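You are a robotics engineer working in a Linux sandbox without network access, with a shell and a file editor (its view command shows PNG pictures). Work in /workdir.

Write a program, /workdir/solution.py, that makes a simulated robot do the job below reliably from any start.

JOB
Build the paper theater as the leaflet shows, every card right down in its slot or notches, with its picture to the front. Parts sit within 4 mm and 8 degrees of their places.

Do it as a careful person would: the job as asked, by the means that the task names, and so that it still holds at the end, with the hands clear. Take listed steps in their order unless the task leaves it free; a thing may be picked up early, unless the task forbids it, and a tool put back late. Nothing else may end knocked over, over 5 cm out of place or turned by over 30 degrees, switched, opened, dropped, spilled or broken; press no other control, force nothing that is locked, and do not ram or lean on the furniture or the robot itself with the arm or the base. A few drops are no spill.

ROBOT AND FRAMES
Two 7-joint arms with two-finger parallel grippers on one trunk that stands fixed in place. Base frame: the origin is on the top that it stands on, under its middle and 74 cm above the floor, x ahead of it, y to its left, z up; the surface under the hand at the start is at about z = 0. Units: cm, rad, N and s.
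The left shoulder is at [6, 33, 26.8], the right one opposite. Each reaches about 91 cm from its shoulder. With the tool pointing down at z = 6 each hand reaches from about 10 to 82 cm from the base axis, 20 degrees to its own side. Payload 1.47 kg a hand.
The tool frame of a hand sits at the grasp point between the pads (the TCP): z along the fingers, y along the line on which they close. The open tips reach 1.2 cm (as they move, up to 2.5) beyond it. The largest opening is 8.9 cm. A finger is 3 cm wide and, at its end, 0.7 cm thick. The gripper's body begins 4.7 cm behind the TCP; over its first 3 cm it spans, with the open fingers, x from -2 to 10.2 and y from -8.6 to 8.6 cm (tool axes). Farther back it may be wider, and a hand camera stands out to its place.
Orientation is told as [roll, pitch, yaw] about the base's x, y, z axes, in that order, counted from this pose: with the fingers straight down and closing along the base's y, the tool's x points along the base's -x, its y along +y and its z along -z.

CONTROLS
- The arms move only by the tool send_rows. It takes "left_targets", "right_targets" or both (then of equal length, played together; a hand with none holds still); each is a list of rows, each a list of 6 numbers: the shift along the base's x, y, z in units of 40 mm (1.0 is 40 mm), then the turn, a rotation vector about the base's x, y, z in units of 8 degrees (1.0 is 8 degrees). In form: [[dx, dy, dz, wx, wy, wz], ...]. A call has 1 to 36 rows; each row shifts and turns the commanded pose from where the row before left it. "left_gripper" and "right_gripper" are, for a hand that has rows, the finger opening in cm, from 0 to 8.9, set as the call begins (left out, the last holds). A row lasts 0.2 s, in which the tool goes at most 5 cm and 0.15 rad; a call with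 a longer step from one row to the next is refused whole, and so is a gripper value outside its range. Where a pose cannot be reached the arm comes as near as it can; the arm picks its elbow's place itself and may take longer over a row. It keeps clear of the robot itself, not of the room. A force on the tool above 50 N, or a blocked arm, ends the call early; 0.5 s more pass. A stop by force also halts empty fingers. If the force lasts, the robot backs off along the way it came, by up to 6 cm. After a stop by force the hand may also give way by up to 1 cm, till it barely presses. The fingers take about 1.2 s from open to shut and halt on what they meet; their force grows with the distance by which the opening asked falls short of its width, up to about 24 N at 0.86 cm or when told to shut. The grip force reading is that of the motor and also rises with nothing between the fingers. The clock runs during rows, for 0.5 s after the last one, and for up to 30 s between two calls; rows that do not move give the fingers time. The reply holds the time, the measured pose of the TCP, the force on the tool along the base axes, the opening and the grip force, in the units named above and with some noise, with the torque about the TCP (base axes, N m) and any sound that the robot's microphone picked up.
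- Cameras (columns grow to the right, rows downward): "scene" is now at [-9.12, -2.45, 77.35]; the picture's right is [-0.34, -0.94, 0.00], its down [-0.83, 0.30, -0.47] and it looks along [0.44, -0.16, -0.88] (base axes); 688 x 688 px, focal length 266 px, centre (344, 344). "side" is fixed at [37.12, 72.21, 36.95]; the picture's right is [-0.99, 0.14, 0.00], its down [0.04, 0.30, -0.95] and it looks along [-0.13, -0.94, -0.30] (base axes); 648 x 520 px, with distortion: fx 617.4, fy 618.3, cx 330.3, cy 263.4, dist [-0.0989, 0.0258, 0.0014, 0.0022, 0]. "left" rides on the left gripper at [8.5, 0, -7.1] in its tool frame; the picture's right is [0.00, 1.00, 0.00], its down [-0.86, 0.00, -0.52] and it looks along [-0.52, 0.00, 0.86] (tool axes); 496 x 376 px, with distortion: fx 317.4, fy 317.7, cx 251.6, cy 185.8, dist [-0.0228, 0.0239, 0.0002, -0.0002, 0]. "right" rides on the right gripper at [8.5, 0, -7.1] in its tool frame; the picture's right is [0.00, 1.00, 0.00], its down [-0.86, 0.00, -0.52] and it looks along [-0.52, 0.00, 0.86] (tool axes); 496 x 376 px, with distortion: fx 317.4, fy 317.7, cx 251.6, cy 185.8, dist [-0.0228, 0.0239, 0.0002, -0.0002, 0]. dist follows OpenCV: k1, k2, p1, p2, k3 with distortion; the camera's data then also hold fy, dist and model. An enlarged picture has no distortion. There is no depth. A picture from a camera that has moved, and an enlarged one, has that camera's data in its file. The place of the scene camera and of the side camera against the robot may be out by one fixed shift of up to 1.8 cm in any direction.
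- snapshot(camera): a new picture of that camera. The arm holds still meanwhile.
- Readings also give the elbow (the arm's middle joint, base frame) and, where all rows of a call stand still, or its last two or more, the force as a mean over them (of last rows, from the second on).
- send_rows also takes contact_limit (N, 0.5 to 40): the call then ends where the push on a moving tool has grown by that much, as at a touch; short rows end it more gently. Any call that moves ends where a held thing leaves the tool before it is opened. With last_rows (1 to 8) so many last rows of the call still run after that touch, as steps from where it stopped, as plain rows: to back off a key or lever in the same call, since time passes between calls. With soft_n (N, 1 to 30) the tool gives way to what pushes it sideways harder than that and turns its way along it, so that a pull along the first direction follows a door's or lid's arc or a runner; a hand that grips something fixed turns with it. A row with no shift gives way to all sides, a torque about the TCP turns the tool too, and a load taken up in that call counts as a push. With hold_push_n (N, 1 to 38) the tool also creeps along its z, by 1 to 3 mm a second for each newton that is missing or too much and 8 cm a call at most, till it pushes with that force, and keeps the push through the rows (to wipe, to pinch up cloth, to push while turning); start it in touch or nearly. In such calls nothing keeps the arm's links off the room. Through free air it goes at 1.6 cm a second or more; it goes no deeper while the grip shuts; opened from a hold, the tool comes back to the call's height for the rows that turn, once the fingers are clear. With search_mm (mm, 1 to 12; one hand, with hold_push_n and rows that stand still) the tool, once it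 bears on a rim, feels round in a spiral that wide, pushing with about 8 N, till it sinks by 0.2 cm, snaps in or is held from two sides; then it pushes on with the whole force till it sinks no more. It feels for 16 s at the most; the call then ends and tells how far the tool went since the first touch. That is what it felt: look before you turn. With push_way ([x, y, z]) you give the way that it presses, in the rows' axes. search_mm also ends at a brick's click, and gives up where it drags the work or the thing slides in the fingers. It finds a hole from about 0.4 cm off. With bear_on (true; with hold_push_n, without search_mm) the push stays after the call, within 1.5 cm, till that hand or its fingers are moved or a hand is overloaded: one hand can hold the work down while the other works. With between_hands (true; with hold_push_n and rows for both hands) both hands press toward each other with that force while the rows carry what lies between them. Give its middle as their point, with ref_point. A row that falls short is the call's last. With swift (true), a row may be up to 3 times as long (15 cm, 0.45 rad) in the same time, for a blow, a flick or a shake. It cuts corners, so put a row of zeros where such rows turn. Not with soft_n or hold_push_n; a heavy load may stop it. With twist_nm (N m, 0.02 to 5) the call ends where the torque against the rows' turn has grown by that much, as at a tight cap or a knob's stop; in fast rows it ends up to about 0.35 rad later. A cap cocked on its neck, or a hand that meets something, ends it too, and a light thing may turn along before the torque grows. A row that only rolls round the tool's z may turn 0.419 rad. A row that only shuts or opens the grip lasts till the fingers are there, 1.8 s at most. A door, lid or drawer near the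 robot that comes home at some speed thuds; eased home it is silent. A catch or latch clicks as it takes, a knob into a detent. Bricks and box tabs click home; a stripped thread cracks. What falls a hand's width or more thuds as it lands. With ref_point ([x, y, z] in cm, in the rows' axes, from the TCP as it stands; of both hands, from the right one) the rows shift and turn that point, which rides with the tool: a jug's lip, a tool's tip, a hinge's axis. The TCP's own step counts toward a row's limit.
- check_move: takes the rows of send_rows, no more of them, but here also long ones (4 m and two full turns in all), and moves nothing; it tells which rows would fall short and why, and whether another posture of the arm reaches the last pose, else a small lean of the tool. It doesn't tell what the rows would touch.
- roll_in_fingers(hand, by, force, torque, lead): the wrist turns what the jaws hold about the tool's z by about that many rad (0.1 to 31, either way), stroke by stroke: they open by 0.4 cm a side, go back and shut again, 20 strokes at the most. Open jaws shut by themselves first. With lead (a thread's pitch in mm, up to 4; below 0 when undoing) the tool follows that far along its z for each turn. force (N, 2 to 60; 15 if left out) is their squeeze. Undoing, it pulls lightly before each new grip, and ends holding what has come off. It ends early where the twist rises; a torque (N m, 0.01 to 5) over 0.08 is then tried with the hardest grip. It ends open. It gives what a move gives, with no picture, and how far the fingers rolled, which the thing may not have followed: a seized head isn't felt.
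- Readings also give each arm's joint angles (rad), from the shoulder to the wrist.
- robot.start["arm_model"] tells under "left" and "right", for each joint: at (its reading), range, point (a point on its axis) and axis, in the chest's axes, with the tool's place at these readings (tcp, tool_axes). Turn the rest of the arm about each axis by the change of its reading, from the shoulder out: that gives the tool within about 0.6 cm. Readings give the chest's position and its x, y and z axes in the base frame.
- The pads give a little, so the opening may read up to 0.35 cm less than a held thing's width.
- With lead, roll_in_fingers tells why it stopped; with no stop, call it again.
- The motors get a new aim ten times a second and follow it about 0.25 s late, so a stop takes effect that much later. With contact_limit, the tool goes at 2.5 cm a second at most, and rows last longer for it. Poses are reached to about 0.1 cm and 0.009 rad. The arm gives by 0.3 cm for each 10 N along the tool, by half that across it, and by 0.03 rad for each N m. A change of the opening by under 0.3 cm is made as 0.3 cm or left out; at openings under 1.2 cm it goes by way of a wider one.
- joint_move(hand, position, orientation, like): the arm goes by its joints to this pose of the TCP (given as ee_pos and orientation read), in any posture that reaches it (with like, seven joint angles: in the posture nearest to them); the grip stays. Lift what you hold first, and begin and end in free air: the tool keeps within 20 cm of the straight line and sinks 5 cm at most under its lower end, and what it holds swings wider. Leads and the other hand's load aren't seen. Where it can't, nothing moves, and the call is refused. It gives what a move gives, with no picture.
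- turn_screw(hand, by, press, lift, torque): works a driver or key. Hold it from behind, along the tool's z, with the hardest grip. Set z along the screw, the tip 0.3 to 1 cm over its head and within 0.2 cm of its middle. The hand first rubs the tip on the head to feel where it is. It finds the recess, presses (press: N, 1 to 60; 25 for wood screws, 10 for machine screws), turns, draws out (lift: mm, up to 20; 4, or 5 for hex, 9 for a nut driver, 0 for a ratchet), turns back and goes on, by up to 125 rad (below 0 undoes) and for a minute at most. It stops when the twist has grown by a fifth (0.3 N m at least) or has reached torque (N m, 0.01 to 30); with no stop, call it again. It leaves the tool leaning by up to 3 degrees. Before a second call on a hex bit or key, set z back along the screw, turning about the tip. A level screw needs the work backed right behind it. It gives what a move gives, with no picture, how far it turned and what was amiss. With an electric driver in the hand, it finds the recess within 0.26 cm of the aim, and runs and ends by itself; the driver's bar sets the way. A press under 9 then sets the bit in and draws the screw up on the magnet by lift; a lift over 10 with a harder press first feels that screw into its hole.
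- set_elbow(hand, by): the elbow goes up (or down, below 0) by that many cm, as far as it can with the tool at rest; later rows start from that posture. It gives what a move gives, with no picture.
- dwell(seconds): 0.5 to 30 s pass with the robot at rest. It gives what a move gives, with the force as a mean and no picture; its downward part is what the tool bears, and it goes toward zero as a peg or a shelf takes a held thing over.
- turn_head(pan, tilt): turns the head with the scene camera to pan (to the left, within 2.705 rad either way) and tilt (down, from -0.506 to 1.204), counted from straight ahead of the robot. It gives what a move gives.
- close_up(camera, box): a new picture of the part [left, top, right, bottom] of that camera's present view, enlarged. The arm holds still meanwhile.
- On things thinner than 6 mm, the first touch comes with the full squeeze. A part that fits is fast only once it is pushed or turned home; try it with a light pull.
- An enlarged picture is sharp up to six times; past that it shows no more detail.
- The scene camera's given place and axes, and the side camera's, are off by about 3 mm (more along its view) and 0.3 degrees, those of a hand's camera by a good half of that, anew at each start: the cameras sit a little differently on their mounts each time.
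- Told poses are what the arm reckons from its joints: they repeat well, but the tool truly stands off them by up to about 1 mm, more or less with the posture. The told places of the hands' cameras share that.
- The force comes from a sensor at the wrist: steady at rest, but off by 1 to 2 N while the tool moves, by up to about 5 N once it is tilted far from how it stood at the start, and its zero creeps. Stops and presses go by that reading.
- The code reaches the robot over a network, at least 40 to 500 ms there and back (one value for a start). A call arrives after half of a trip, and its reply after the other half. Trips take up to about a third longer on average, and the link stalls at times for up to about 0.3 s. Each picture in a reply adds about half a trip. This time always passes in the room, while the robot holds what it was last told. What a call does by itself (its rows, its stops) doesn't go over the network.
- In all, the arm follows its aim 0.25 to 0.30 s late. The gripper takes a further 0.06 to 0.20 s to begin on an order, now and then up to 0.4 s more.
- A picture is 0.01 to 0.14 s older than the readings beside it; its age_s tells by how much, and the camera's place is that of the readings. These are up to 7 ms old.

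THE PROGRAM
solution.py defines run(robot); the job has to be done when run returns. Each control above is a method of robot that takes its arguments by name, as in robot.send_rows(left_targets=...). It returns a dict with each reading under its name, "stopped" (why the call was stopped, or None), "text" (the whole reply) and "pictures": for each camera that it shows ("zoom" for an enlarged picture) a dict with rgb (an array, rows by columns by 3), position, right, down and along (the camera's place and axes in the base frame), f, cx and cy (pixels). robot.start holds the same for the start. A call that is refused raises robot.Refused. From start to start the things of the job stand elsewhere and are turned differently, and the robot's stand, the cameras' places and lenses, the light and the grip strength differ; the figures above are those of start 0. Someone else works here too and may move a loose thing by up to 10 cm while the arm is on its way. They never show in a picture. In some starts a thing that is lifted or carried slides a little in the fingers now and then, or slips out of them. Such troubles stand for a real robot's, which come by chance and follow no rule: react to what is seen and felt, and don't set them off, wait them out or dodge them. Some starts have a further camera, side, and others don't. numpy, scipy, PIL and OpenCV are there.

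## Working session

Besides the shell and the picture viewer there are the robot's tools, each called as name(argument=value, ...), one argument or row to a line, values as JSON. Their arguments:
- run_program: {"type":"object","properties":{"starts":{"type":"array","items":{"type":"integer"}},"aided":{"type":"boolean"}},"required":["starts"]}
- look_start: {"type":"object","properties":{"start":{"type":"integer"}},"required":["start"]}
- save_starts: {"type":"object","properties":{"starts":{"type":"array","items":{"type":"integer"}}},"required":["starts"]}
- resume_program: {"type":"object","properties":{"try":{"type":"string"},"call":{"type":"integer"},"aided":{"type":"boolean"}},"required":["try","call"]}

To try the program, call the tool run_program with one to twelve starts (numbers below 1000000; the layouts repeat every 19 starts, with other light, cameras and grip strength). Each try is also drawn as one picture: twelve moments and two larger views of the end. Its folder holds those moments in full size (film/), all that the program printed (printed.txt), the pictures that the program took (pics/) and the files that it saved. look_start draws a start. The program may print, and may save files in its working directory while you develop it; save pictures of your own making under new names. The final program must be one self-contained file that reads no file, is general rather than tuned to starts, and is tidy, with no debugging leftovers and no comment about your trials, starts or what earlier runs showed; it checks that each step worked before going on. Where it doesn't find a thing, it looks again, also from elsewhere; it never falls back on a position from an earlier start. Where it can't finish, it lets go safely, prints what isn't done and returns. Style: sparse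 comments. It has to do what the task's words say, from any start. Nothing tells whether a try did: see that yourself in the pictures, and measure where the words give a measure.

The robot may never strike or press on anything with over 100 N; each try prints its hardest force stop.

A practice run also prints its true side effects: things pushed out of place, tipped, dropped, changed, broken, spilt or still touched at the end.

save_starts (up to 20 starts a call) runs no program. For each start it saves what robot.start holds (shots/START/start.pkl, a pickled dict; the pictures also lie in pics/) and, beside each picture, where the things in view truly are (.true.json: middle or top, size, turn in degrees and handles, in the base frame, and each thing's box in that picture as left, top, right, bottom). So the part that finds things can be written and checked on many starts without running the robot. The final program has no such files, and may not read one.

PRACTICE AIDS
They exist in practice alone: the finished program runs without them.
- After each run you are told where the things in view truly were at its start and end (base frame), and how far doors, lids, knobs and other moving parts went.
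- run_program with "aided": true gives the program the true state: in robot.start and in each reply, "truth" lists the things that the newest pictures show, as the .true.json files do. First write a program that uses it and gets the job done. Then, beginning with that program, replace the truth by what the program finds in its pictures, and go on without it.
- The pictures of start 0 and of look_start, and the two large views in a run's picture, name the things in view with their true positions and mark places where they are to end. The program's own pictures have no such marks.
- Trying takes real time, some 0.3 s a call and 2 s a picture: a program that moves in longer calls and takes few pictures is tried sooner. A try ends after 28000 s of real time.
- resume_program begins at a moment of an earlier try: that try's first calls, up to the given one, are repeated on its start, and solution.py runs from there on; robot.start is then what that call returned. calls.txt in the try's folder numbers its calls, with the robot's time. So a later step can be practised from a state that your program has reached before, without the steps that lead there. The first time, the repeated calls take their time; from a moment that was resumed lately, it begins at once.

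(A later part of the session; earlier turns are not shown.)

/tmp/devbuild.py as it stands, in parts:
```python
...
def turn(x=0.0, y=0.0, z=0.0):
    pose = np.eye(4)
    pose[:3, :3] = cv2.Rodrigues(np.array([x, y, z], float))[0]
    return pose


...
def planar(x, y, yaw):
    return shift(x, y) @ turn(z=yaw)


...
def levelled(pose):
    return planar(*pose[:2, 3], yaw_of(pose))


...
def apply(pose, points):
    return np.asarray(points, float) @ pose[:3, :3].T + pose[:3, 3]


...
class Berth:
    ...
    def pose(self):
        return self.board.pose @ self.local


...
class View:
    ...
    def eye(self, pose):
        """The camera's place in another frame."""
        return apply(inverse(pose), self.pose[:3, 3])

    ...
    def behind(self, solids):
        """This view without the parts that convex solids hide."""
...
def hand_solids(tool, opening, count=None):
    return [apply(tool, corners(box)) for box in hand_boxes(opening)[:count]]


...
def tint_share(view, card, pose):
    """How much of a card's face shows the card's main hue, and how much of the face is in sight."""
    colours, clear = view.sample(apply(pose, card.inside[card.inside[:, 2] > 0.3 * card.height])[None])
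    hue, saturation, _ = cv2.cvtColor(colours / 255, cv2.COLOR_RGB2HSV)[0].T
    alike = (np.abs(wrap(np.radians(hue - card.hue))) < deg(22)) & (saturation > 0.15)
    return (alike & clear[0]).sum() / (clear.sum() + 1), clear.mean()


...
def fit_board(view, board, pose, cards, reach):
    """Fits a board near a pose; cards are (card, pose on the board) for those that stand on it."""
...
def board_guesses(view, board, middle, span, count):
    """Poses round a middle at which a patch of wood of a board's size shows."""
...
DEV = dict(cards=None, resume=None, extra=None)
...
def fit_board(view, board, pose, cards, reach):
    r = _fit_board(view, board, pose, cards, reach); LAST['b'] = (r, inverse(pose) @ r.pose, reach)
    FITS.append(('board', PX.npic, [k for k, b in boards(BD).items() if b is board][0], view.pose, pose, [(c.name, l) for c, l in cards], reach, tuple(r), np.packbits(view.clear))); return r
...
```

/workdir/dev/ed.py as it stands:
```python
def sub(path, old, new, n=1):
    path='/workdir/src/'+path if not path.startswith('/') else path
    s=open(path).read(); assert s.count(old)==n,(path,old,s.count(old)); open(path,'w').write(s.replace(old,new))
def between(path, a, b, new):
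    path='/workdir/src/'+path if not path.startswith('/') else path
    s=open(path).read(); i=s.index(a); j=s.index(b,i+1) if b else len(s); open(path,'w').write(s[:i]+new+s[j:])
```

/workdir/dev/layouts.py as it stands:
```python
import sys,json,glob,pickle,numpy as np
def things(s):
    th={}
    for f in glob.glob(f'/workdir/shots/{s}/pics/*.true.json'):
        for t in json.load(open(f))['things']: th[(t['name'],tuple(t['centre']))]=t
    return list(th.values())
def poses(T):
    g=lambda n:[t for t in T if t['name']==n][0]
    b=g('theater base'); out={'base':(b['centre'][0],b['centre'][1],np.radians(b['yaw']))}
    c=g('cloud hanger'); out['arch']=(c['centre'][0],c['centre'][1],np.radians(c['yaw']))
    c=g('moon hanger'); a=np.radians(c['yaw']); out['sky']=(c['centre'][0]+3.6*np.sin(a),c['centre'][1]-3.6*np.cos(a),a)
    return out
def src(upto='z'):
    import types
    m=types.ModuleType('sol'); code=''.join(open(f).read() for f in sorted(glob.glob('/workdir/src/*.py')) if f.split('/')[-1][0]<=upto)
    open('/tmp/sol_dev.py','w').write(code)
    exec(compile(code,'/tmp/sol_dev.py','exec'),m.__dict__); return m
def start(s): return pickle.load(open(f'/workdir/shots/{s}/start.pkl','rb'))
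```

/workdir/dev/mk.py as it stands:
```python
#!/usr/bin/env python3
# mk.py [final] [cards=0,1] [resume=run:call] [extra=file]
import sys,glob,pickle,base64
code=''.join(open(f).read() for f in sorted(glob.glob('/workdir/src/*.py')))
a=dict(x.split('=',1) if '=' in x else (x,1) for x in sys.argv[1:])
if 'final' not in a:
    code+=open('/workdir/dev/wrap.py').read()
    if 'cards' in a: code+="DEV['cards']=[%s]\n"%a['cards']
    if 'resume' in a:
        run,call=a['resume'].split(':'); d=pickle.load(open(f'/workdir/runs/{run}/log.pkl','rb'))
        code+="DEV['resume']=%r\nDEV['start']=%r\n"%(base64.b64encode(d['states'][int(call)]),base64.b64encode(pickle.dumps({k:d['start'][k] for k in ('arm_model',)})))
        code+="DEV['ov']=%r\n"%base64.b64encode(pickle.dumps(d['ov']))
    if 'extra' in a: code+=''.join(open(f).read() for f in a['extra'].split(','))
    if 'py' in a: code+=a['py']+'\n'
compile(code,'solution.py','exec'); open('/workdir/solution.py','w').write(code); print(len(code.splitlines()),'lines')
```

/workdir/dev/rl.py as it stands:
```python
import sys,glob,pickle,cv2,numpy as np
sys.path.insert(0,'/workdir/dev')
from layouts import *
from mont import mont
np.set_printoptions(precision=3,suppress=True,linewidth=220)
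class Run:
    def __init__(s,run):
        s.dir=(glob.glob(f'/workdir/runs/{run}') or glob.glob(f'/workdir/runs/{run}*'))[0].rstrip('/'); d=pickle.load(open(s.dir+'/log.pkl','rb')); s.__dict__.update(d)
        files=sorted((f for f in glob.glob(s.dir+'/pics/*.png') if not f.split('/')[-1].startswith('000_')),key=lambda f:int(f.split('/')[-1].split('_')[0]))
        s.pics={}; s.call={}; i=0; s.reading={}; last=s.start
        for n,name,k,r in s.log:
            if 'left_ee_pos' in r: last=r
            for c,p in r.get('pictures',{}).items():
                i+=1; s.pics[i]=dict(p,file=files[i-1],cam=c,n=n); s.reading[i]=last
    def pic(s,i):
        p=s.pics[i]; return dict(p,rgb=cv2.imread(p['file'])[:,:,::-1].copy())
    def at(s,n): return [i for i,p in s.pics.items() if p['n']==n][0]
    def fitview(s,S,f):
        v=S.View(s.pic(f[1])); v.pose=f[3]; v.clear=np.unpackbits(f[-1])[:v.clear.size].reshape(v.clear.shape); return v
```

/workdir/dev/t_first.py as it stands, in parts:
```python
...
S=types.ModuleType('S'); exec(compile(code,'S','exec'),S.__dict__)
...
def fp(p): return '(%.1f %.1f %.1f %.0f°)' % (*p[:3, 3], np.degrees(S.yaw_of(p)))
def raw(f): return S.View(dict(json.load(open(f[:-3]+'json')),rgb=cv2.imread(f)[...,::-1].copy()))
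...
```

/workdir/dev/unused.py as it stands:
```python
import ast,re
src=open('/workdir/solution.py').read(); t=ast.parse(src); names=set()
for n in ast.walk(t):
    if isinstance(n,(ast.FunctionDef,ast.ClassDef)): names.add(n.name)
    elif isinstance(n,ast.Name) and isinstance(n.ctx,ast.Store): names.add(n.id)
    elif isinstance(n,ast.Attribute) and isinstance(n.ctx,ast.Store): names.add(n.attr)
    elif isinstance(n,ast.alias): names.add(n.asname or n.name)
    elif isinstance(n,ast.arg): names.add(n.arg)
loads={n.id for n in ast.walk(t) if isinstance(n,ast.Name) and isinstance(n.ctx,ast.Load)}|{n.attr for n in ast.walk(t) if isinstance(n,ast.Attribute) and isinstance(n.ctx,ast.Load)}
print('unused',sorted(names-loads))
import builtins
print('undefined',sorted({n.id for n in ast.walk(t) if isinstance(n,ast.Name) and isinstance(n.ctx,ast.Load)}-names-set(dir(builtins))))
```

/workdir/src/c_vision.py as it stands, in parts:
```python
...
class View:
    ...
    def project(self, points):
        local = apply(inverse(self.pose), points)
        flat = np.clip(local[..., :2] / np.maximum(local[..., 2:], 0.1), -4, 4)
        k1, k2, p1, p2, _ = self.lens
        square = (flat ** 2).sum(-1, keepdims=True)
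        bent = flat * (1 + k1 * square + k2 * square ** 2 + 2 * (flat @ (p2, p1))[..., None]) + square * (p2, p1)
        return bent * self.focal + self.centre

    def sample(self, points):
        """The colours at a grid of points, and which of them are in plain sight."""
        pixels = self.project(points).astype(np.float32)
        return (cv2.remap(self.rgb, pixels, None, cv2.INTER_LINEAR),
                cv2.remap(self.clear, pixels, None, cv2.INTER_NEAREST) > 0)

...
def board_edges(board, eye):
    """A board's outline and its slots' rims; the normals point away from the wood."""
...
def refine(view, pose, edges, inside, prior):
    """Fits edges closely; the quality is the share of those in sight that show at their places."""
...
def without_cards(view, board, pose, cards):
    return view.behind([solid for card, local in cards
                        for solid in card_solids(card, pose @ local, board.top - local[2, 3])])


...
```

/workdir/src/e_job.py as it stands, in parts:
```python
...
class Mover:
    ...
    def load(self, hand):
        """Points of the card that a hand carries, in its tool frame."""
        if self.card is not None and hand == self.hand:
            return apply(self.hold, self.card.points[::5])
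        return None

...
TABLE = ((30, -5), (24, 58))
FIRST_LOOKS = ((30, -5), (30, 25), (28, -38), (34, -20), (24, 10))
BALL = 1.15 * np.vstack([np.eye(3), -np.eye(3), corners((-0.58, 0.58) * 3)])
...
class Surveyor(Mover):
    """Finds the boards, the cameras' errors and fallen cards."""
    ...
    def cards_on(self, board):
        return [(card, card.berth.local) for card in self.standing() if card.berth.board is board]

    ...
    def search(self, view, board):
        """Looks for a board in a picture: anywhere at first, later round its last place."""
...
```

View /tmp/m3.png

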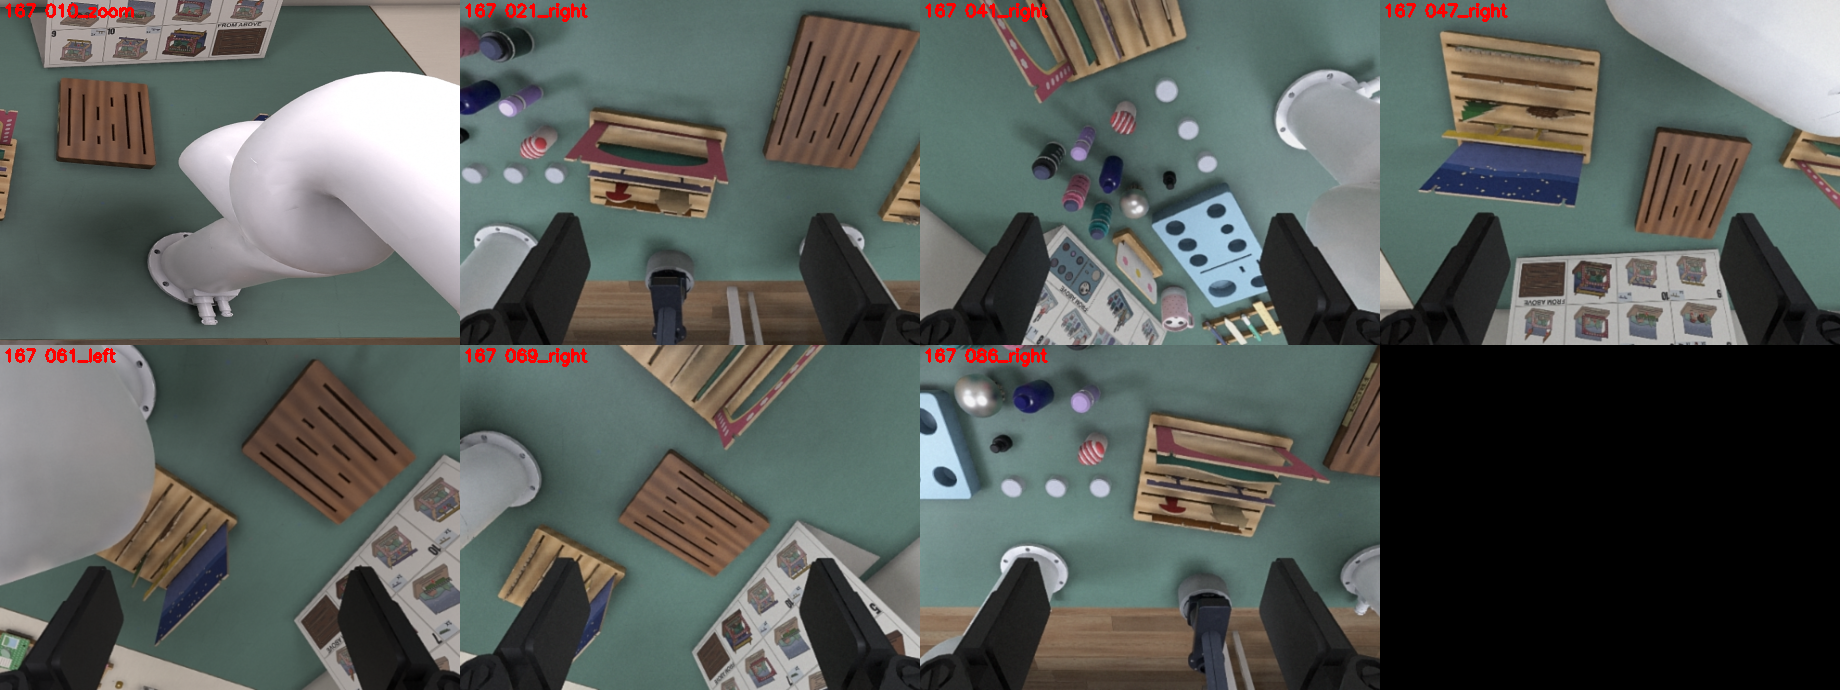

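```bash
cd /workdir; export OMP_NUM_THREADS=1; cat dev/t_first.py; cat dev/ul.py | head -40; grep -n "def fit_board" -A32 src/c_vision*.py | cut -d- -f3-; grep -n "def woodiness" -A14 src/c_vision*.py | cut -d- -f3-; cat runs/078_start167/pics/047_right.json | head -c 900
```

```text
# why the first head views fail: runs...
import sys,json,pickle,numpy as np,cv2,types,glob,os
code=''.join(open(f).read() for f in sorted(glob.glob('/workdir/src/*.py')))
S=types.ModuleType('S'); exec(compile(code,'S','exec'),S.__dict__)
start=pickle.load(open('/workdir/shots/135/start.pkl','rb'))
def fp(p): return '(%.1f %.1f %.1f %.0f°)' % (*p[:3, 3], np.degrees(S.yaw_of(p)))
def raw(f): return S.View(dict(json.load(open(f[:-3]+'json')),rgb=cv2.imread(f)[...,::-1].copy()))
def pics(run):
    fs=sorted(glob.glob('/workdir/runs/%s/pics/*.png'%run),key=lambda f:int(os.path.basename(f).split('_')[0])); fs=[f for f in fs if not os.path.basename(f).startswith('000')]
    k=''.join(os.path.basename(f).split('_')[1][0] for f in fs); return [f for f in fs[1:k.index('zllllz')] if 'zoom' in f]
if __name__=='__main__':
  for run in sys.argv[1:]:
    B=S.Surveyor(types.SimpleNamespace(start=start)); B.rig.joints=lambda h:S.PARKED; missing=list(B.boards); lines=[]
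    for f in pics(run):
        B.head_view=lambda *a: raw(f); v=B.table_view(None)
        for b in list(missing):
            if B.search(v,b): missing.remove(b); continue
            cards=B.cards_on(b); rs=[]
            for g in S.board_guesses(v,b,*S.TABLE,3):
                for _ in range(2):
                    g=g@S.turn(z=np.pi); fit=S.fit_board(v,b,g,cards,2)
                    card,local=max(cards,key=lambda i:i[0].height) if cards else (None,None)
                    rs.append((fit.quality,fit.count,fp(fit.pose),np.round(max(S.tint_share(v,card,fit.pose@local@S.turn(x=l)) for l in (-.06,0,.06)),2) if cards else ''))
            lines.append((b,'   %s %s '%(os.path.basename(f)[:3],b.name[-9:])+' '.join('q%.2f n%d %s %s'%r for r in sorted(rs,key=lambda r:-r[0]*min(r[1],50))[:2])))
    print(run); [print(l) for b,l in lines if b in missing]
# helpers for unaided runs (no log.pkl)
import sys,glob,os,json,cv2,numpy as np
sys.path.insert(0,'/workdir/dev')
from layouts import *
np.set_printoptions(precision=3,suppress=True,linewidth=220)
def files(run): return {int(os.path.basename(f).split('_')[0]):f for f in sorted(glob.glob('/workdir/runs/%s/pics/*.png'%run),key=lambda f:int(os.path.basename(f).split('_')[0])) if not os.path.basename(f).startswith('000')}
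def view(S,f): return S.View(dict(json.load(open(f[:-3]+'json')),rgb=cv2.imread(f)[:,:,::-1].copy()))
def tool_of(S,v):
    m=np.eye(4); m[:3]=np.column_stack([(0,1,0),(-0.856,0,-0.517),(-0.517,0,0.856),(8.5,0,-7.1)]); return v.pose@np.linalg.inv(m)
def crop(S,v,card,poses,size=380,label=''):
    c=v.project(S.apply(poses[0],card.centre)); r=int(5/v.pixel(poses[0]))+4; k=size/(2*r)
    M=np.array([[k,0,size/2-k*c[0]],[0,k,size/2-k*c[1]]]); im=cv2.warpAffine(v.rgb[:,:,::-1],M,(size,size),flags=cv2.INTER_CUBIC); im=np.clip(im*150/np.percentile(im,90),0,255).astype(np.uint8)
    for p,col in zip(poses,[(0,255,0),(255,0,255),(255,255,0)]):
        y=np.copysign(.15,v.eye(p)[1]); px=v.project(S.apply(p,S.upright(card.loops[0],y)))*k+M[:,2]; cv2.polylines(im,[np.round(px*8).astype(np.int32)],True,col,1,cv2.LINE_AA,3)
    cv2.putText(im,label,(3,16),0,0.5,(0,0,255),2); return im
def sheet(ims,cols,out='/tmp/m.png'):
    ims=ims+[np.zeros_like(ims[0])]*(-len(ims)%cols); cv2.imwrite(out,np.vstack([np.hstack(ims[i:i+cols]) for i in range(0,len(ims),cols)]))
src/c_vision.py:227:def fit_board(view, board, pose, cards, reach):
    """Fits a board near a pose; cards are (card, pose on the board) for those that stand on it."""
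    def model(at):
        # With both rails on, the frame hides the base and is fitted in its stead.
        if sum(local[2, 3] > board.top for _, local in cards) > 1:
            return view, at, rim_edges(cards), PALE
        return without_cards(view, board, at, cards), at, board_edges(board, view.eye(at)), WOOD

    def fit_from(at, span):
        while span > 0.3:
            at = vote(*model(at), span, span / 14)
            span /= 4
        return refine(*model(at), (0.1, 0.1, 0.5 if from_head else 0.001 * eye[2], 1e-4, 1e-4, 0.01))

    eye = view.eye(pose)
    from_head = eye[2] > 60
    heights = (0, -1.2, 1.2) if from_head and reach else (0,)
    fits = [fit_from(pose @ shift(*height * eye / eye[2]), reach) for height in heights]
    return max(fits, key=lambda fit: fit.quality)


def fit_card(view, card, pose, reach, swing):
    """Fits a card's outline in the plane in which it is expected."""
    middle = shift(y=card.height / 2)
    plane = pose @ CARD_PLANE
    edges = card_edges(card, view.eye(plane))
    about_middle = edges._replace(points=edges.points - middle[:3, 3])
    while reach > 0.2:
        plane = vote(view, plane @ middle, about_middle, None, reach, swing) @ inverse(middle)
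        reach, swing = reach / 3.5, swing / 3.5
    fit = refine(view, plane, edges, None, (0.3, 0.3, 1, 1e-4, 1e-4, 0.05))
    sight = view.eye(fit.pose @ middle)
    onto_plane = shift(*-(inverse(plane) @ fit.pose)[2, 3] * sight / sight[2])
src/c_vision.py:343:def woodiness(view, points):
    """From -1 to 1, how much a grid of points shows the colour of wood; 0 where they are hidden."""
    colours, clear = view.sample(points)
    red, blue = colours[..., 0], colours[..., 2]
    return (np.clip(((red - blue) / (red + blue + 5) - 0.14) / 0.06, -1, 1) * clear).astype(np.float32)


def is_a_slot_off(view, board, pose, cards):
    """Whether the wood goes on beyond the front or the back of a board at this pose."""
    view, (a, b) = without_cards(view, board, pose, cards), board.half_size
    strips = [[[(u, v, z) for u in np.linspace(1 - a, a - 1, 20)] for z in (0, board.top)] for v in (-b - 1.3, b + 1.3)]
    return any(woodiness(view, apply(pose, strip)).min(0).mean() > 0.6 for strip in strips)


def board_guesses(view, board, middle, span, count):
{"position": [7.49, -38.03, 42.9], "right": [0.0017, 1.0, -0.0015], "down": [0.8558, -0.0006, 0.5172], "along": [0.5172, -0.0023, -0.8558], "f": 317.4, "cx": 251.6, "cy": 185.8, "fy": 317.7, "dist": [-0.0228, 0.0239, 0.0002, -0.0002, 0], "model": "radial", "age_s": 0.035}
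```

```bash
cd /workdir; export OMP_NUM_THREADS=1; cat > dev/t_167.py <<'E'
import sys; sys.path.insert(0,'/workdir/dev')
from t_first import *
def tool_of(v):
    m=np.eye(4); m[:3]=np.column_stack([(0,1,0),(-0.856,0,-0.517),(-0.517,0,0.856),(8.5,0,-7.1)]); return v.pose@np.linalg.inv(m)
for run in sys.argv[1:]:
    fs=sorted(glob.glob('/workdir/runs/%s/pics/*_right.png'%run)+glob.glob('/workdir/runs/%s/pics/*_left.png'%run),key=lambda f:int(os.path.basename(f).split('_')[0]))
    fs=[f for f in fs[2:12] if json.load(open(f[:-3]+'json'))['position'][2]>40 and json.load(open(f[:-3]+'json'))['position'][1]<-15]
    for f in fs:
        B=S.Surveyor(types.SimpleNamespace(start=start)); b=B.holders[0]; v=raw(f); v=v.behind(S.hand_solids(tool_of(v),8.9,14)); cards=B.cards_on(b)
        print(run,os.path.basename(f))
        for g in S.board_guesses(v,b,*S.TABLE,3):
            for _ in range(2):
                g=g@S.turn(z=np.pi); fit=S.fit_board(v,b,g,cards,2); card,local=max(cards,key=lambda i:i[0].height)
                if g[1,3]<-40: print('   ',fp(g),'-> q%.2f n%d'%(fit.quality,fit.count),fp(fit.pose),np.round(max(S.tint_share(v,card,fit.pose@local@S.turn(x=l)) for l in (-.06,0,.06)),2))
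        print('   found',B.search(v,b), b.pose is not None and fp(b.pose))
E
python3 dev/t_167.py 078_start167 070_start148 069_start129 064_start110 047_start91 039_start72; grep -n "def without_cards" -A12 src/c_vision*.py | cut -d- -f3-
```

```text
078_start167 047_right.png
    (20.5 -51.0 0.0 -100°) -> q0.58 n87 (21.2 -51.2 -0.1 -97°) [0.96 0.99]
    (20.5 -51.0 0.0 80°) -> q0.22 n31 (19.4 -51.0 -0.1 83°) [0. 1.]
    (23.0 -49.5 0.0 -5°) -> q0.45 n46 (22.5 -49.7 0.0 -6°) [0.36 1.  ]
    (23.0 -49.5 0.0 175°) -> q0.07 n21 (22.6 -47.5 0.0 174°) [0.38 0.95]
   found False False
078_start167 061_left.png
    (20.5 -51.0 0.0 -100°) -> q0.47 n56 (21.5 -52.5 -0.0 -97°) [0.92 1.  ]
    (20.5 -51.0 0.0 80°) -> q0.33 n52 (21.5 -52.5 0.0 82°) [0.   0.84]
   found False False
070_start148 044_right.png
    (20.5 -51.5 0.0 -100°) -> q1.00 n113 (21.4 -51.4 0.0 -97°) [0.97 0.99]
    (20.5 -51.5 0.0 80°) -> q0.25 n48 (19.6 -51.2 0.0 83°) [0. 1.]
    (23.0 -49.5 0.0 -5°) -> q0.47 n46 (23.0 -49.9 -0.0 -7°) [0.37 1.  ]
    (23.0 -49.5 0.0 175°) -> q0.32 n45 (22.8 -49.8 -0.0 173°) [0.35 1.  ]
   found True (21.4 -51.4 0.0 -97°)
069_start129 042_right.png
    (21.0 -51.0 0.0 -100°) -> q0.98 n111 (21.6 -51.3 -0.1 -97°) [0.95 0.98]
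    (21.0 -51.0 0.0 80°) -> q0.26 n48 (20.0 -51.1 -0.1 84°) [0. 1.]
    (23.0 -49.5 0.0 -5°) -> q0.46 n41 (23.1 -49.8 -0.0 -7°) [0.37 1.  ]
    (23.0 -49.5 0.0 175°) -> q0.13 n24 (22.9 -49.5 -0.0 175°) [0.35 1.  ]
   found True (21.6 -51.3 0.0 -97°)
064_start110 042_right.png
    (20.5 -51.5 0.0 -100°) -> q1.00 n113 (21.4 -51.6 0.1 -97°) [0.98 0.98]
    (20.5 -51.5 0.0 80°) -> q0.33 n51 (19.7 -51.3 0.0 82°) [0. 1.]
    (23.0 -50.0 0.0 -5°) -> q0.12 n21 (23.2 -48.0 -0.0 -6°) [0. 1.]
    (23.0 -50.0 0.0 175°) -> q0.13 n28 (23.1 -48.4 -0.0 172°) [0.37 0.98]
   found True (21.4 -51.6 0.0 -97°)
047_start91 042_right.png
    (21.0 -51.5 0.0 -100°) -> q1.00 n111 (21.5 -51.4 -0.1 -97°) [0.94 1.  ]
    (21.0 -51.5 0.0 80°) -> q0.35 n51 (19.8 -51.2 -0.1 83°) [0. 1.]
    (23.0 -49.5 0.0 -5°) -> q0.12 n10 (24.4 -47.6 -0.0 -8°) [0. 1.]
    (23.0 -49.5 0.0 175°) -> q0.11 n26 (22.9 -48.2 -0.0 173°) [0.36 0.97]
   found True (21.5 -51.4 0.0 -97°)
039_start72 045_right.png
    (21.0 -51.5 0.0 -100°) -> q1.00 n111 (21.5 -51.5 -0.1 -97°) [0.97 0.98]
    (21.0 -51.5 0.0 80°) -> q0.19 n48 (19.8 -51.3 -0.1 83°) [0. 1.]
    (23.0 -50.0 0.0 -10°) -> q0.47 n45 (23.0 -50.0 -0.0 -7°) [0.38 1.  ]
    (23.0 -50.0 0.0 170°) -> q0.08 n24 (22.8 -49.9 -0.0 174°) [0.36 1.  ]
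   found True (21.5 -51.5 0.0 -97°)
src/c_vision.py:222:def without_cards(view, board, pose, cards):
    return view.behind([solid for card, local in cards
                        for solid in card_solids(card, pose @ local, board.top - local[2, 3])])


def fit_board(view, board, pose, cards, reach):
    """Fits a board near a pose; cards are (card, pose on the board) for those that stand on it."""
    def model(at):
        # With both rails on, the frame hides the base and is fitted in its stead.
        if sum(local[2, 3] > board.top for _, local in cards) > 1:
            return view, at, rim_edges(cards), PALE
        return without_cards(view, board, at, cards), at, board_edges(board, view.eye(at)), WOOD
```

```bash
cd /workdir; export OMP_NUM_THREADS=1; python3 - <<'E'
import sys; sys.argv=['x']; sys.path.insert(0,'/workdir/dev')
from t_167 import *
for f in ('047_right','061_left','069_right'):
    B=S.Surveyor(types.SimpleNamespace(start=start)); b=B.holders[0]; v=raw('/workdir/runs/078_start167/pics/%s.png'%f); v=v.behind(S.hand_solids(tool_of(v),8.9,14)); cards=B.cards_on(b)
    g=S.planar(20.5,-51,np.radians(-100))
    for reach in (2,2,0,0):
        fit=S.fit_board(v,b,g,cards,reach); g=S.levelled(fit.pose); print(f,reach,'q%.2f n%d'%fit[1:],fp(fit.pose))
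v=raw('/workdir/runs/078_start167/pics/047_right.png'); v=v.behind(S.hand_solids(tool_of(v),8.9,14))
rng=np.random.default_rng(0)
for _ in range(10):
    g=S.planar(21.5+rng.uniform(-1.2,1.2),-51.4+rng.uniform(-1,1),np.radians(-97+rng.uniform(-3,3))); f1=S.fit_board(v,b,g,cards,2); f2=S.fit_board(v,b,S.levelled(f1.pose),cards,2); f0=S.fit_board(v,b,S.levelled(f1.pose),cards,0)
    print(fp(g),'q %.2f then(2) %.2f then(0) %.2f'%(f1.quality,f2.quality,f0.quality),fp(f2.pose))
E
cat dev/t_search.py | head -30; cat dev/chk.py
```

```text
047_right 2 q0.58 n87 (21.2 -51.2 -0.1 -97°)
047_right 2 q0.58 n87 (21.2 -51.2 -0.1 -97°)
047_right 0 q0.57 n88 (21.3 -51.3 -0.1 -97°)
047_right 0 q0.57 n89 (21.3 -51.3 -0.1 -97°)
061_left 2 q0.47 n56 (21.5 -52.5 -0.0 -97°)
061_left 2 q0.47 n56 (21.5 -52.5 -0.0 -97°)
061_left 0 q0.47 n56 (21.5 -52.5 -0.0 -97°)
061_left 0 q0.47 n56 (21.5 -52.5 -0.0 -97°)
069_right 2 q0.86 n65 (21.7 -50.6 -0.0 -97°)
069_right 2 q0.86 n64 (21.7 -50.6 -0.0 -97°)
069_right 0 q0.86 n63 (21.7 -50.6 -0.0 -97°)
069_right 0 q0.86 n63 (21.7 -50.6 -0.0 -97°)
(21.8 -51.9 0.0 -100°) q 0.58 then(2) 0.58 then(0) 0.57 (21.2 -51.2 -0.1 -97°)
(20.3 -50.8 0.0 -95°) q 0.57 then(2) 0.58 then(0) 0.57 (21.2 -51.2 -0.1 -97°)
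(21.8 -50.9 0.0 -97°) q 0.58 then(2) 0.58 then(0) 0.57 (21.2 -51.2 -0.1 -97°)
(22.5 -50.8 0.0 -100°) q 0.57 then(2) 0.58 then(0) 0.57 (21.2 -51.2 -0.1 -97°)
(22.4 -52.3 0.0 -96°) q 0.58 then(2) 0.58 then(0) 0.57 (21.2 -51.2 -0.1 -97°)
(20.7 -50.7 0.0 -97°) q 0.57 then(2) 0.58 then(0) 0.57 (21.2 -51.2 -0.1 -97°)
(21.0 -51.6 0.0 -100°) q 0.58 then(2) 0.58 then(0) 0.57 (21.2 -51.2 -0.1 -97°)
(20.6 -51.1 0.0 -96°) q 0.57 then(2) 0.58 then(0) 0.57 (21.2 -51.2 -0.1 -97°)
(21.8 -51.6 0.0 -94°) q 0.57 then(2) 0.58 then(0) 0.57 (21.2 -51.2 -0.1 -97°)
(22.7 -51.0 0.0 -96°) q 0.57 then(2) 0.58 then(0) 0.57 (21.2 -51.2 -0.1 -97°)
import sys,time; sys.path.insert(0,'dev')
from rl import *
import types
S=src()
def fp(p): return '(%.2f %.2f %.2f°)' % (p[0, 3], p[1, 3], np.degrees(S.yaw_of(p)))
rng=np.random.default_rng(0); part=int(sys.argv[1])
runs=sorted(d.split('/')[-1] for d in glob.glob('runs/0[12]*') if glob.glob(d+'/log.pkl') and d.split('/')[-1][:3] in ('017','018','020','026','029'))
for run in runs[part::2]:
    R=Run(run); rb=types.SimpleNamespace(start=R.start); B=S.Surveyor(rb); bs=dict(base=B.base,sky=B.holders[0],arch=B.holders[1]); byname={c.name:c for c in B.cards}
    looks=[f for f in R.fits if f[0]=='board' and R.pics[f[1]]['cam']!='zoom' and f[7][1]>0.9 and f[7][2]>30 and f[6]==0]
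    def true(k,i):
        c=[f for f in looks if f[2]==k]; return S.levelled(min(c,key=lambda f:abs(f[1]-i))[7][0]) if c else None
    seen=set(); out=[]; per={}
    for f in R.fits:
        if f[0]!='board' or (f[1],f[2]) in seen or f[6] not in (0,2) or (f[6]==0 and R.pics[f[1]]['cam']!='zoom'): continue
        seen.add((f[1],f[2])); k=f[2]; t=true(k,f[1]); cam=R.pics[f[1]]['cam']; key=(k,cam,len(f[5]),R.pics[f[1]]['n']<35)
        per[key]=per.get(key,0)+1
        if t is None or per[key]>(3 if key[3] else 1): continue
        v=R.fitview(S,f)
        if cam=='zoom':
            v=S.View(R.pic(f[1])); v.pose=f[3]; B.head_view=lambda *a:v; B.rig.state.update(R.reading[f[1]]); v=B.table_view(None)
        if not v.sample(t[None,None,:3,3])[1].all(): continue
        B.cards_on=lambda b:[(byname[n],l) for n,l in f[5]]; res=''
        for last in ([None] if key[3] else [t]+[t@S.planar(*rng.uniform(-7,7,2),rng.uniform(-.4,.4)) for _ in range(2)]):
            bs[k].pose=last; ok=B.search(v,bs[k]); res+='-' if not ok else '+' if S.are_close(bs[k].pose,t,1.6,0.04) or (k=='base' and key[3] and S.are_close(bs[k].pose@S.turn(z=np.pi),t,1.6,0.04)) else 'X'
        out.append('%s%d%s%s'%(k[0],len(f[5]),cam[0].upper(),res))
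    print(run,' '.join(out),flush=True)
import numpy as np,sys
W=np.array([(0,6,7.7),(0,3.6,4.45),(-4.6,1.2,5.35),(3.4,1.2,4.55),(-1.2,-1.2,3.4),(5.6,-1.2,3.84),(0,-3.6,2.55),(0,-6,7.7),(-8,0,14.2),(8,0,14.2),(0,2.4,12.8),(0,-2.4,13.45)])
for l in sys.stdin:
    k,s=l.split(':')
    a=np.array([x.split() for x in s.split(';')],float); y=np.radians(a[0,3]); M=np.array([[np.cos(y),-np.sin(y),0],[np.sin(y),np.cos(y),0],[0,0,1]])
    e=np.linalg.norm((a[1:,:3]-(*a[0,:2],0))@M-W,axis=1); t=(a[1:,3]-a[0,3]+180)%360-180; t[8:10]=t[8:10]%180-90
    print(k,'max err %.1f mm (card %d), max turn %.0f'%(10*e.max(),e.argmax(),abs(t).max()))
```

```bash
cd /workdir; export OMP_NUM_THREADS=1; grep -n "^def refine" -B28 -A32 src/c_vision.py | cut -d- -f2- ; python3 - <<'E'
import sys; sys.argv=['x']; sys.path.insert(0,'/workdir/dev')
from t_167 import *
ims=[]
for run,f in (('078_start167','047_right'),('070_start148','044_right')):
    B=S.Surveyor(types.SimpleNamespace(start=start)); b=B.holders[0]; v=raw('/workdir/runs/%s/pics/%s.png'%(run,f)); v=v.behind(S.hand_solids(tool_of(v),8.9,14)); cards=B.cards_on(b)
    fit=S.fit_board(v,b,S.planar(20.5,-51,np.radians(-100)),cards,2); at=fit.pose
    for sz in (0.04,0.3,1):
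        p=at
        for _ in range(3):
            r=S.refine(S.without_cards(v,b,p,cards),p,S.board_edges(b,v.eye(p)),S.WOOD,(0.5,0.5,sz,1e-4,1e-4,0.01)); p=r.pose
        print(run,sz,'q%.2f n%d'%r[1:],fp(r.pose))
    e=S.board_edges(b,v.eye(at)); px=v.project(S.apply(at,e.points)); k=4
    im=cv2.resize(v.rgb[:,:,::-1].astype(np.uint8)[20:240,30:260],None,fx=k,fy=k,interpolation=cv2.INTER_CUBIC)
    cl=S.without_cards(v,b,at,cards).sample(S.apply(at,e.points)[None])[1][0]
    for q in px[cl]: cv2.circle(im,(int((q[0]-30+.5)*k),int((q[1]-20+.5)*k)),2,(0,0,255),-1)
    ims.append(im)
cv2.imwrite('/tmp/m4.png',np.hstack(ims))
E
```

```text
    return pose @ planar(*moves[scores.argmax()])


def nearest_edges(view, pose, edges, inside, reach):
    """The edges in sight, how far off their places they show, and which of them show at all."""
    offsets = np.linspace(-1.25 * reach, 1.25 * reach, 41)
    strength, clear = edge_strength(view, pose, edges, offsets, inside)
    seen = clear.all(1)
    strength = strength[seen]
    peaks = (strength[:, 1:-1] > strength[:, :-2]) & (strength[:, 1:-1] >= strength[:, 2:])
    best = (peaks * strength[:, 1:-1] * short_of((offsets[1:-1] / (1.3 * reach)) ** 2, 1)).argmax(1)
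    rows = np.arange(len(best))
    before, at, after = (strength[rows, best + k] for k in range(3))
    between = np.clip(0.5 * (before - after) / np.minimum(before - 2 * at + after, -1e-6), -0.5, 0.5)
    off = offsets[best + 1] + between * (offsets[1] - offsets[0])
    return chosen(edges, seen), off, peaks[rows, best] & (at > 0.45) & (np.abs(off) < reach)


def robust_solve(lever, off, scale, prior, so_far):
    """Least squares in which outliers count for little and the whole move is pulled toward zero."""
    move = np.zeros(lever.shape[1])
    pull = 1 / np.square(prior)
    for _ in range(6):
        weights = 1 / (scale ** 2 + (off - lever @ move) ** 2)
        move = np.linalg.solve((lever.T * weights) @ lever + np.diag(pull), lever.T @ (weights * off) - pull * so_far)
    return move


207:def refine(view, pose, edges, inside, prior):
    """Fits edges closely; the quality is the share of those in sight that show at their places."""
    slack = 0.1 + 0.5 * view.pixel(pose)
    total = np.zeros(6)
    for reach in (2.2 * slack, 1.6 * slack, 1.4 * slack):
        seen, off, shows = nearest_edges(view, pose, edges, inside, reach)
        lever = levers(seen, view.eye(pose))
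        move = robust_solve(lever[shows], off[shows], 0.4 * reach, prior, total)
        total += move
        pose = pose @ nudge(move)
    good = shows & (np.abs(off - lever @ move) < slack)
    across = np.abs(seen.normals[:, 0]) > 0.7
    return Fit(pose, min((good[part].sum() + 2) / (part.sum() + 2) for part in (across, ~across)), good.sum())


def without_cards(view, board, pose, cards):
    return view.behind([solid for card, local in cards
                        for solid in card_solids(card, pose @ local, board.top - local[2, 3])])


def fit_board(view, board, pose, cards, reach):
    """Fits a board near a pose; cards are (card, pose on the board) for those that stand on it."""
    def model(at):
        # With both rails on, the frame hides the base and is fitted in its stead.
        if sum(local[2, 3] > board.top for _, local in cards) > 1:
            return view, at, rim_edges(cards), PALE
        return without_cards(view, board, at, cards), at, board_edges(board, view.eye(at)), WOOD

    def fit_from(at, span):
        while span > 0.3:
            at = vote(*model(at), span, span / 14)
            span /= 4
        return refine(*model(at), (0.1, 0.1, 0.5 if from_head else 0.001 * eye[2], 1e-4, 1e-4, 0.01))
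078_start167 0.04 q0.98 n111 (21.4 -51.3 -0.5 -97°)
078_start167 0.3 q1.00 n113 (21.5 -51.4 -0.8 -97°)
078_start167 1 q1.00 n113 (21.5 -51.4 -0.8 -97°)
070_start148 0.04 q1.00 n113 (21.4 -51.4 0.0 -97°)
070_start148 0.3 q1.00 n113 (21.4 -51.4 0.0 -97°)
070_start148 1 q1.00 n113 (21.4 -51.4 0.0 -97°)
```

View /tmp/m4.png

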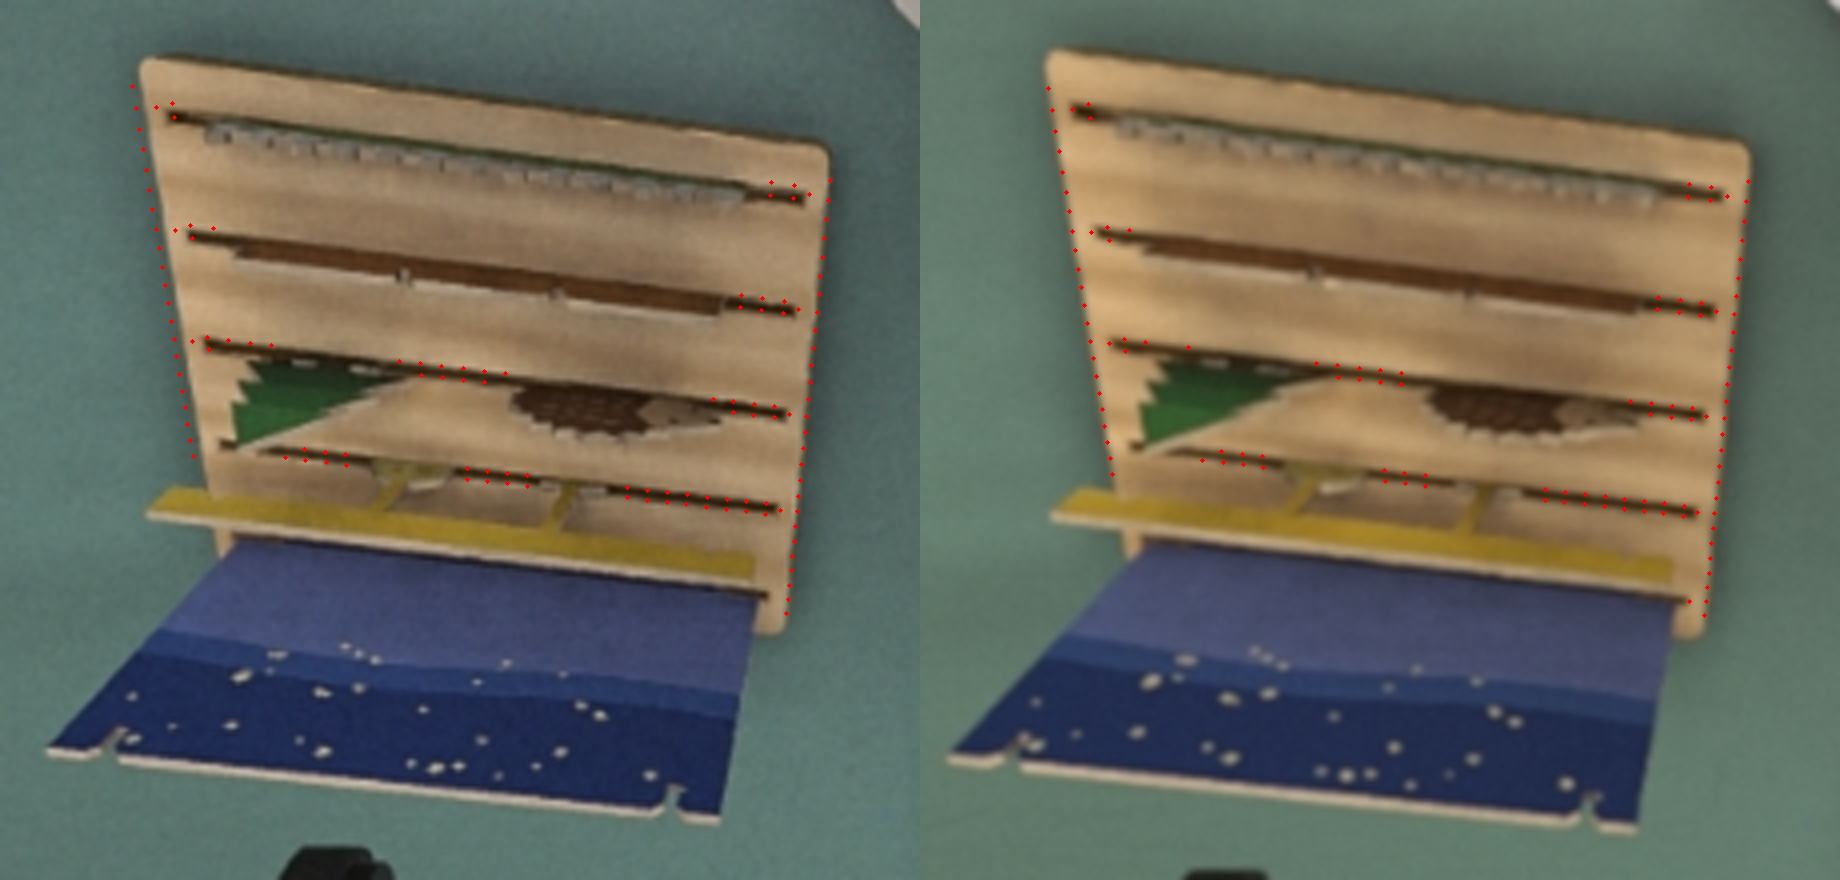

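```bash
cd /workdir; export OMP_NUM_THREADS=1; python3 - <<'E'
import sys; sys.path.insert(0,'dev')
from ed import *
sub('c_vision.py','0.5 if from_head else 0.001 * eye[2]','0.5 if range_is_rough else 0.001 * eye[2]')
sub('c_vision.py','''    from_head = eye[2] > 60
    heights = (0, -1.2, 1.2) if from_head and reach else (0,)''','''    # The hands' cameras are calibrated only after the boards have first been found.
    range_is_rough = eye[2] > 60 or board.pose is None
    heights = (0, -1.2, 1.2) if range_is_rough and reach else (0,)''')
sub('e_job.py','(34, -20), (24, 10))','(34, -20), (24, 10), (30, -50), (30, 42))')
E
python3 dev/t_167.py 078_start167 070_start148 069_start129 064_start110 047_start91 039_start72 | grep -v "^    ("
python3 - <<'E'
# every hand look-out of 167, all three boards: nothing may be found at a wrong place
import sys; sys.argv=['x']; sys.path.insert(0,'/workdir/dev')
from t_167 import *
for f in ('021_right','030_left','034_left','041_right','047_right','061_left','069_right','075_left','079_left','086_right'):
    B=S.Surveyor(types.SimpleNamespace(start=start)); v=raw('/workdir/runs/078_start167/pics/%s.png'%f); v=v.behind(S.hand_solids(tool_of(v),8.9,14))
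    print(f,[fp(b.pose) if B.search(v,b) else '-' for b in B.boards])
E
python3 dev/mk.py cards=0
```

```text
078_start167 047_right.png
   found True (21.5 -51.3 0.0 -97°)
078_start167 061_left.png
   found False False
070_start148 044_right.png
   found True (21.4 -51.4 0.0 -97°)
069_start129 042_right.png
   found True (21.8 -51.4 0.0 -97°)
064_start110 042_right.png
   found True (21.3 -51.5 0.0 -97°)
047_start91 042_right.png
   found True (21.5 -51.4 0.0 -97°)
039_start72 045_right.png
   found True (21.6 -51.5 0.0 -97°)
021_right ['(37.1 -25.2 0.0 172°)', '-', '(25.4 1.7 0.0 -100°)']
030_left ['(36.6 -25.2 0.0 172°)', '-', '(24.8 1.7 0.0 -100°)']
034_left ['-', '-', '-']
041_right ['-', '-', '-']
047_right ['(36.7 -25.2 0.0 172°)', '(21.5 -51.3 0.0 -97°)', '-']
061_left ['(37.2 -25.5 0.0 172°)', '-', '-']
069_right ['(37.0 -25.1 0.0 172°)', '-', '-']
075_left ['(37.2 -25.7 0.0 172°)', '-', '-']
079_left ['(37.9 -25.9 0.0 172°)', '-', '(25.5 1.7 0.0 -100°)']
086_right ['-', '-', '(25.3 1.7 0.0 -100°)']
2776 lines
```

run_program(
  starts=[167],
  aided=true,
)

```text
start 167: the program ran to its end; ended at 280 s after 104 calls; force stops 0; side effects: none; picture: runs/079_start167/film.png
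truly, at the start (base frame, cm): theater base middle [37.1, -25.2, 1.1], turned 172.0 degrees; night sky card middle [29.1, -52.4, 7.5], turned -97.0 degrees; hill card middle [28.9, 1.1, 4.3], turned -100.0 degrees; pine tree card middle [21.0, -56.6, 5.2], turned -97.0 degrees; cottage card middle [21.1, -1.6, 4.4], turned -100.0 degrees; hedgehog card middle [22.2, -47.2, 3.2], turned -97.0 degrees; toadstool card middle [22.6, 7.2, 3.6], turned -100.0 degrees; fence card middle [14.5, -50.6, 2.4], turned -97.0 degrees; stage arch middle [32.7, 0.4, 7.5], turned -100.0 degrees; notched rail middle [18.2, 2.9, 2.2], turned -100.0 degrees; notched rail middle [18.1, -51.0, 2.2], turned -97.0 degrees; moon hanger middle [25.2, -51.9, 4.0], turned -97.0 degrees; cloud hanger middle [25.3, 1.7, 3.3], turned -100.0 degrees; black dauber middle [45.3, 18.5, 3.9], turned -105.0 degrees; mini mister middle [38.3, 18.5, 4.1], turned -90.0 degrees; card holder middle [21.7, -51.5, 0.9], turned -97.0 degrees
truly, at the end (base frame, cm): theater base middle [37.0, -25.2, 1.1], turned 172.0 degrees; night sky card middle [36.2, -31.2, 7.7], turned 172.0 degrees; hill card middle [28.9, 1.1, 4.3], turned -100.0 degrees; pine tree card middle [21.0, -56.6, 5.2], turned -97.0 degrees; cottage card middle [21.1, -1.6, 4.4], turned -100.0 degrees; hedgehog card middle [22.2, -47.2, 3.2], turned -97.0 degrees; toadstool card middle [22.6, 7.2, 3.6], turned -100.0 degrees; fence card middle [14.5, -50.6, 2.4], turned -97.0 degrees; stage arch middle [32.7, 0.4, 7.5], turned -100.0 degrees; notched rail middle [18.2, 2.9, 2.2], turned -100.0 degrees; notched rail middle [18.1, -51.0, 2.2], turned -97.0 degrees; moon hanger middle [25.2, -51.9, 4.0], turned -97.0 degrees; cloud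 hanger middle [25.3, 1.7, 3.3], turned -100.0 degrees; card holder middle [21.7, -51.5, 0.9], turned -97.0 degrees
Not finished, because a card has left its place and could no TRUTH bad=11: night -0.01 0.05 0.00 y-0 t0 | BAD hill 11.54 END t280 calls 104 pics 35 cpu 87
```

```bash
cd /workdir; cut -c1-170 runs/079_start167/log.txt | head -60; python3 dev/mk.py final
```

```text
  #6 found theater base (36.43 -24.54 172.66°)
  #6 found holder of the stage arch (24.76 2.24 -99.65°)
  #35 found holder of the night sky (21.50 -51.29 -97.38°)
  camera_fix [ 0.04  -0.053 -0.354] [ 3.236 -0.763 -0.551] (37.01 -25.25 172.25°) q1.00 n1169
  head left [ 0.372 -0.454 -0.637] [ 1.159 -1.781 -6.313]
  camera_fix [ 0.046  0.376 -0.737] [-1.696 -2.262 -1.428] (37.00 -25.18 172.31°) q1.00 n1169
  head right [ 0.333 -0.41  -0.639] [ 1.084 -1.823 -5.28 ]
  #73 found holder of the stage arch (25.16 1.75 -100.08°)
  #77 found holder of the night sky (21.59 -51.40 -97.42°)
  edge -5.28
== night sky #78 t216 right cost 0.0 lean 0 u -0.0
  #81 look (21.67 -51.35 -97.37°) q1.00 n72 reach 0 d(-0.06 0.06 0.05°)
  #83 look (21.69 -51.40 -97.25°) q1.00 n76 reach 0 d(0.05 0.03 0.11°)
  #92 show q0.98 d [ 0.031 -0.033] 0.24° raw [-0.03 -0.23]
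  #95 look (37.02 -25.16 172.31°) q1.00 n239 reach 0 d(-0.02 -0.03 0.00°)
  #97 look (36.97 -25.17 172.33°) q1.00 n228 reach 0 d(0.05 0.01 0.02°)
    #98 line ok   z2.06 err [0.07 0.02 0.  ] [ 2. -1. -1.] F [-0.3, 0.1, -0.2] 0.27 3.5
    #99 line STOP z0.72 err [0.01 0.02 0.32] [-2.  1. -1.] F [0.0, 0.0, 0.6] 0.27 8
  fed 0.02
Not finished, because a card has left its place and could not be put back. Not in place: hill, pine tree, cottage, hedgehog, toadstool, fence, stage arch, left rail, righ
TRUTH bad=11: night -0.01 0.05 0.00 y-0 t0 | BAD hill 11.54 -28.58 -0.15 y88 t0 | BAD pine 16.26 32.06 -0.15 y91 t0 | BAD cottage 15.51 -22.47 -0.15 y88 t0 | BAD hedgehog
END t280 calls 104 pics 35 cpu 87
2585 lines
```

```bash
cd /workdir; awk 'length>120' solution.py; python3 dev/unused.py; grep -c "DEV\|pickle\|truth" solution.py; cp -r src bak/src_v20; diff solution.py runs/078_start167/solution.py
```

```text
unused ['_', 'run']
undefined ['refusal', 'trouble']
0
932c932
<         return refine(*model(at), (0.1, 0.1, 0.5 if range_is_rough else 0.001 * eye[2], 1e-4, 1e-4, 0.01))
---
>         return refine(*model(at), (0.1, 0.1, 0.5 if from_head else 0.001 * eye[2], 1e-4, 1e-4, 0.01))
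935,937c935,936
<     # The hands' cameras are calibrated only after the boards have first been found.
<     range_is_rough = eye[2] > 60 or board.pose is None
<     heights = (0, -1.2, 1.2) if range_is_rough and reach else (0,)
---
>     from_head = eye[2] > 60
>     heights = (0, -1.2, 1.2) if from_head and reach else (0,)
1954c1953
< FIRST_LOOKS = ((30, -5), (30, 25), (28, -38), (34, -20), (24, 10), (30, -50), (30, 42))
---
> FIRST_LOOKS = ((30, -5), (30, 25), (28, -38), (34, -20), (24, 10))
```

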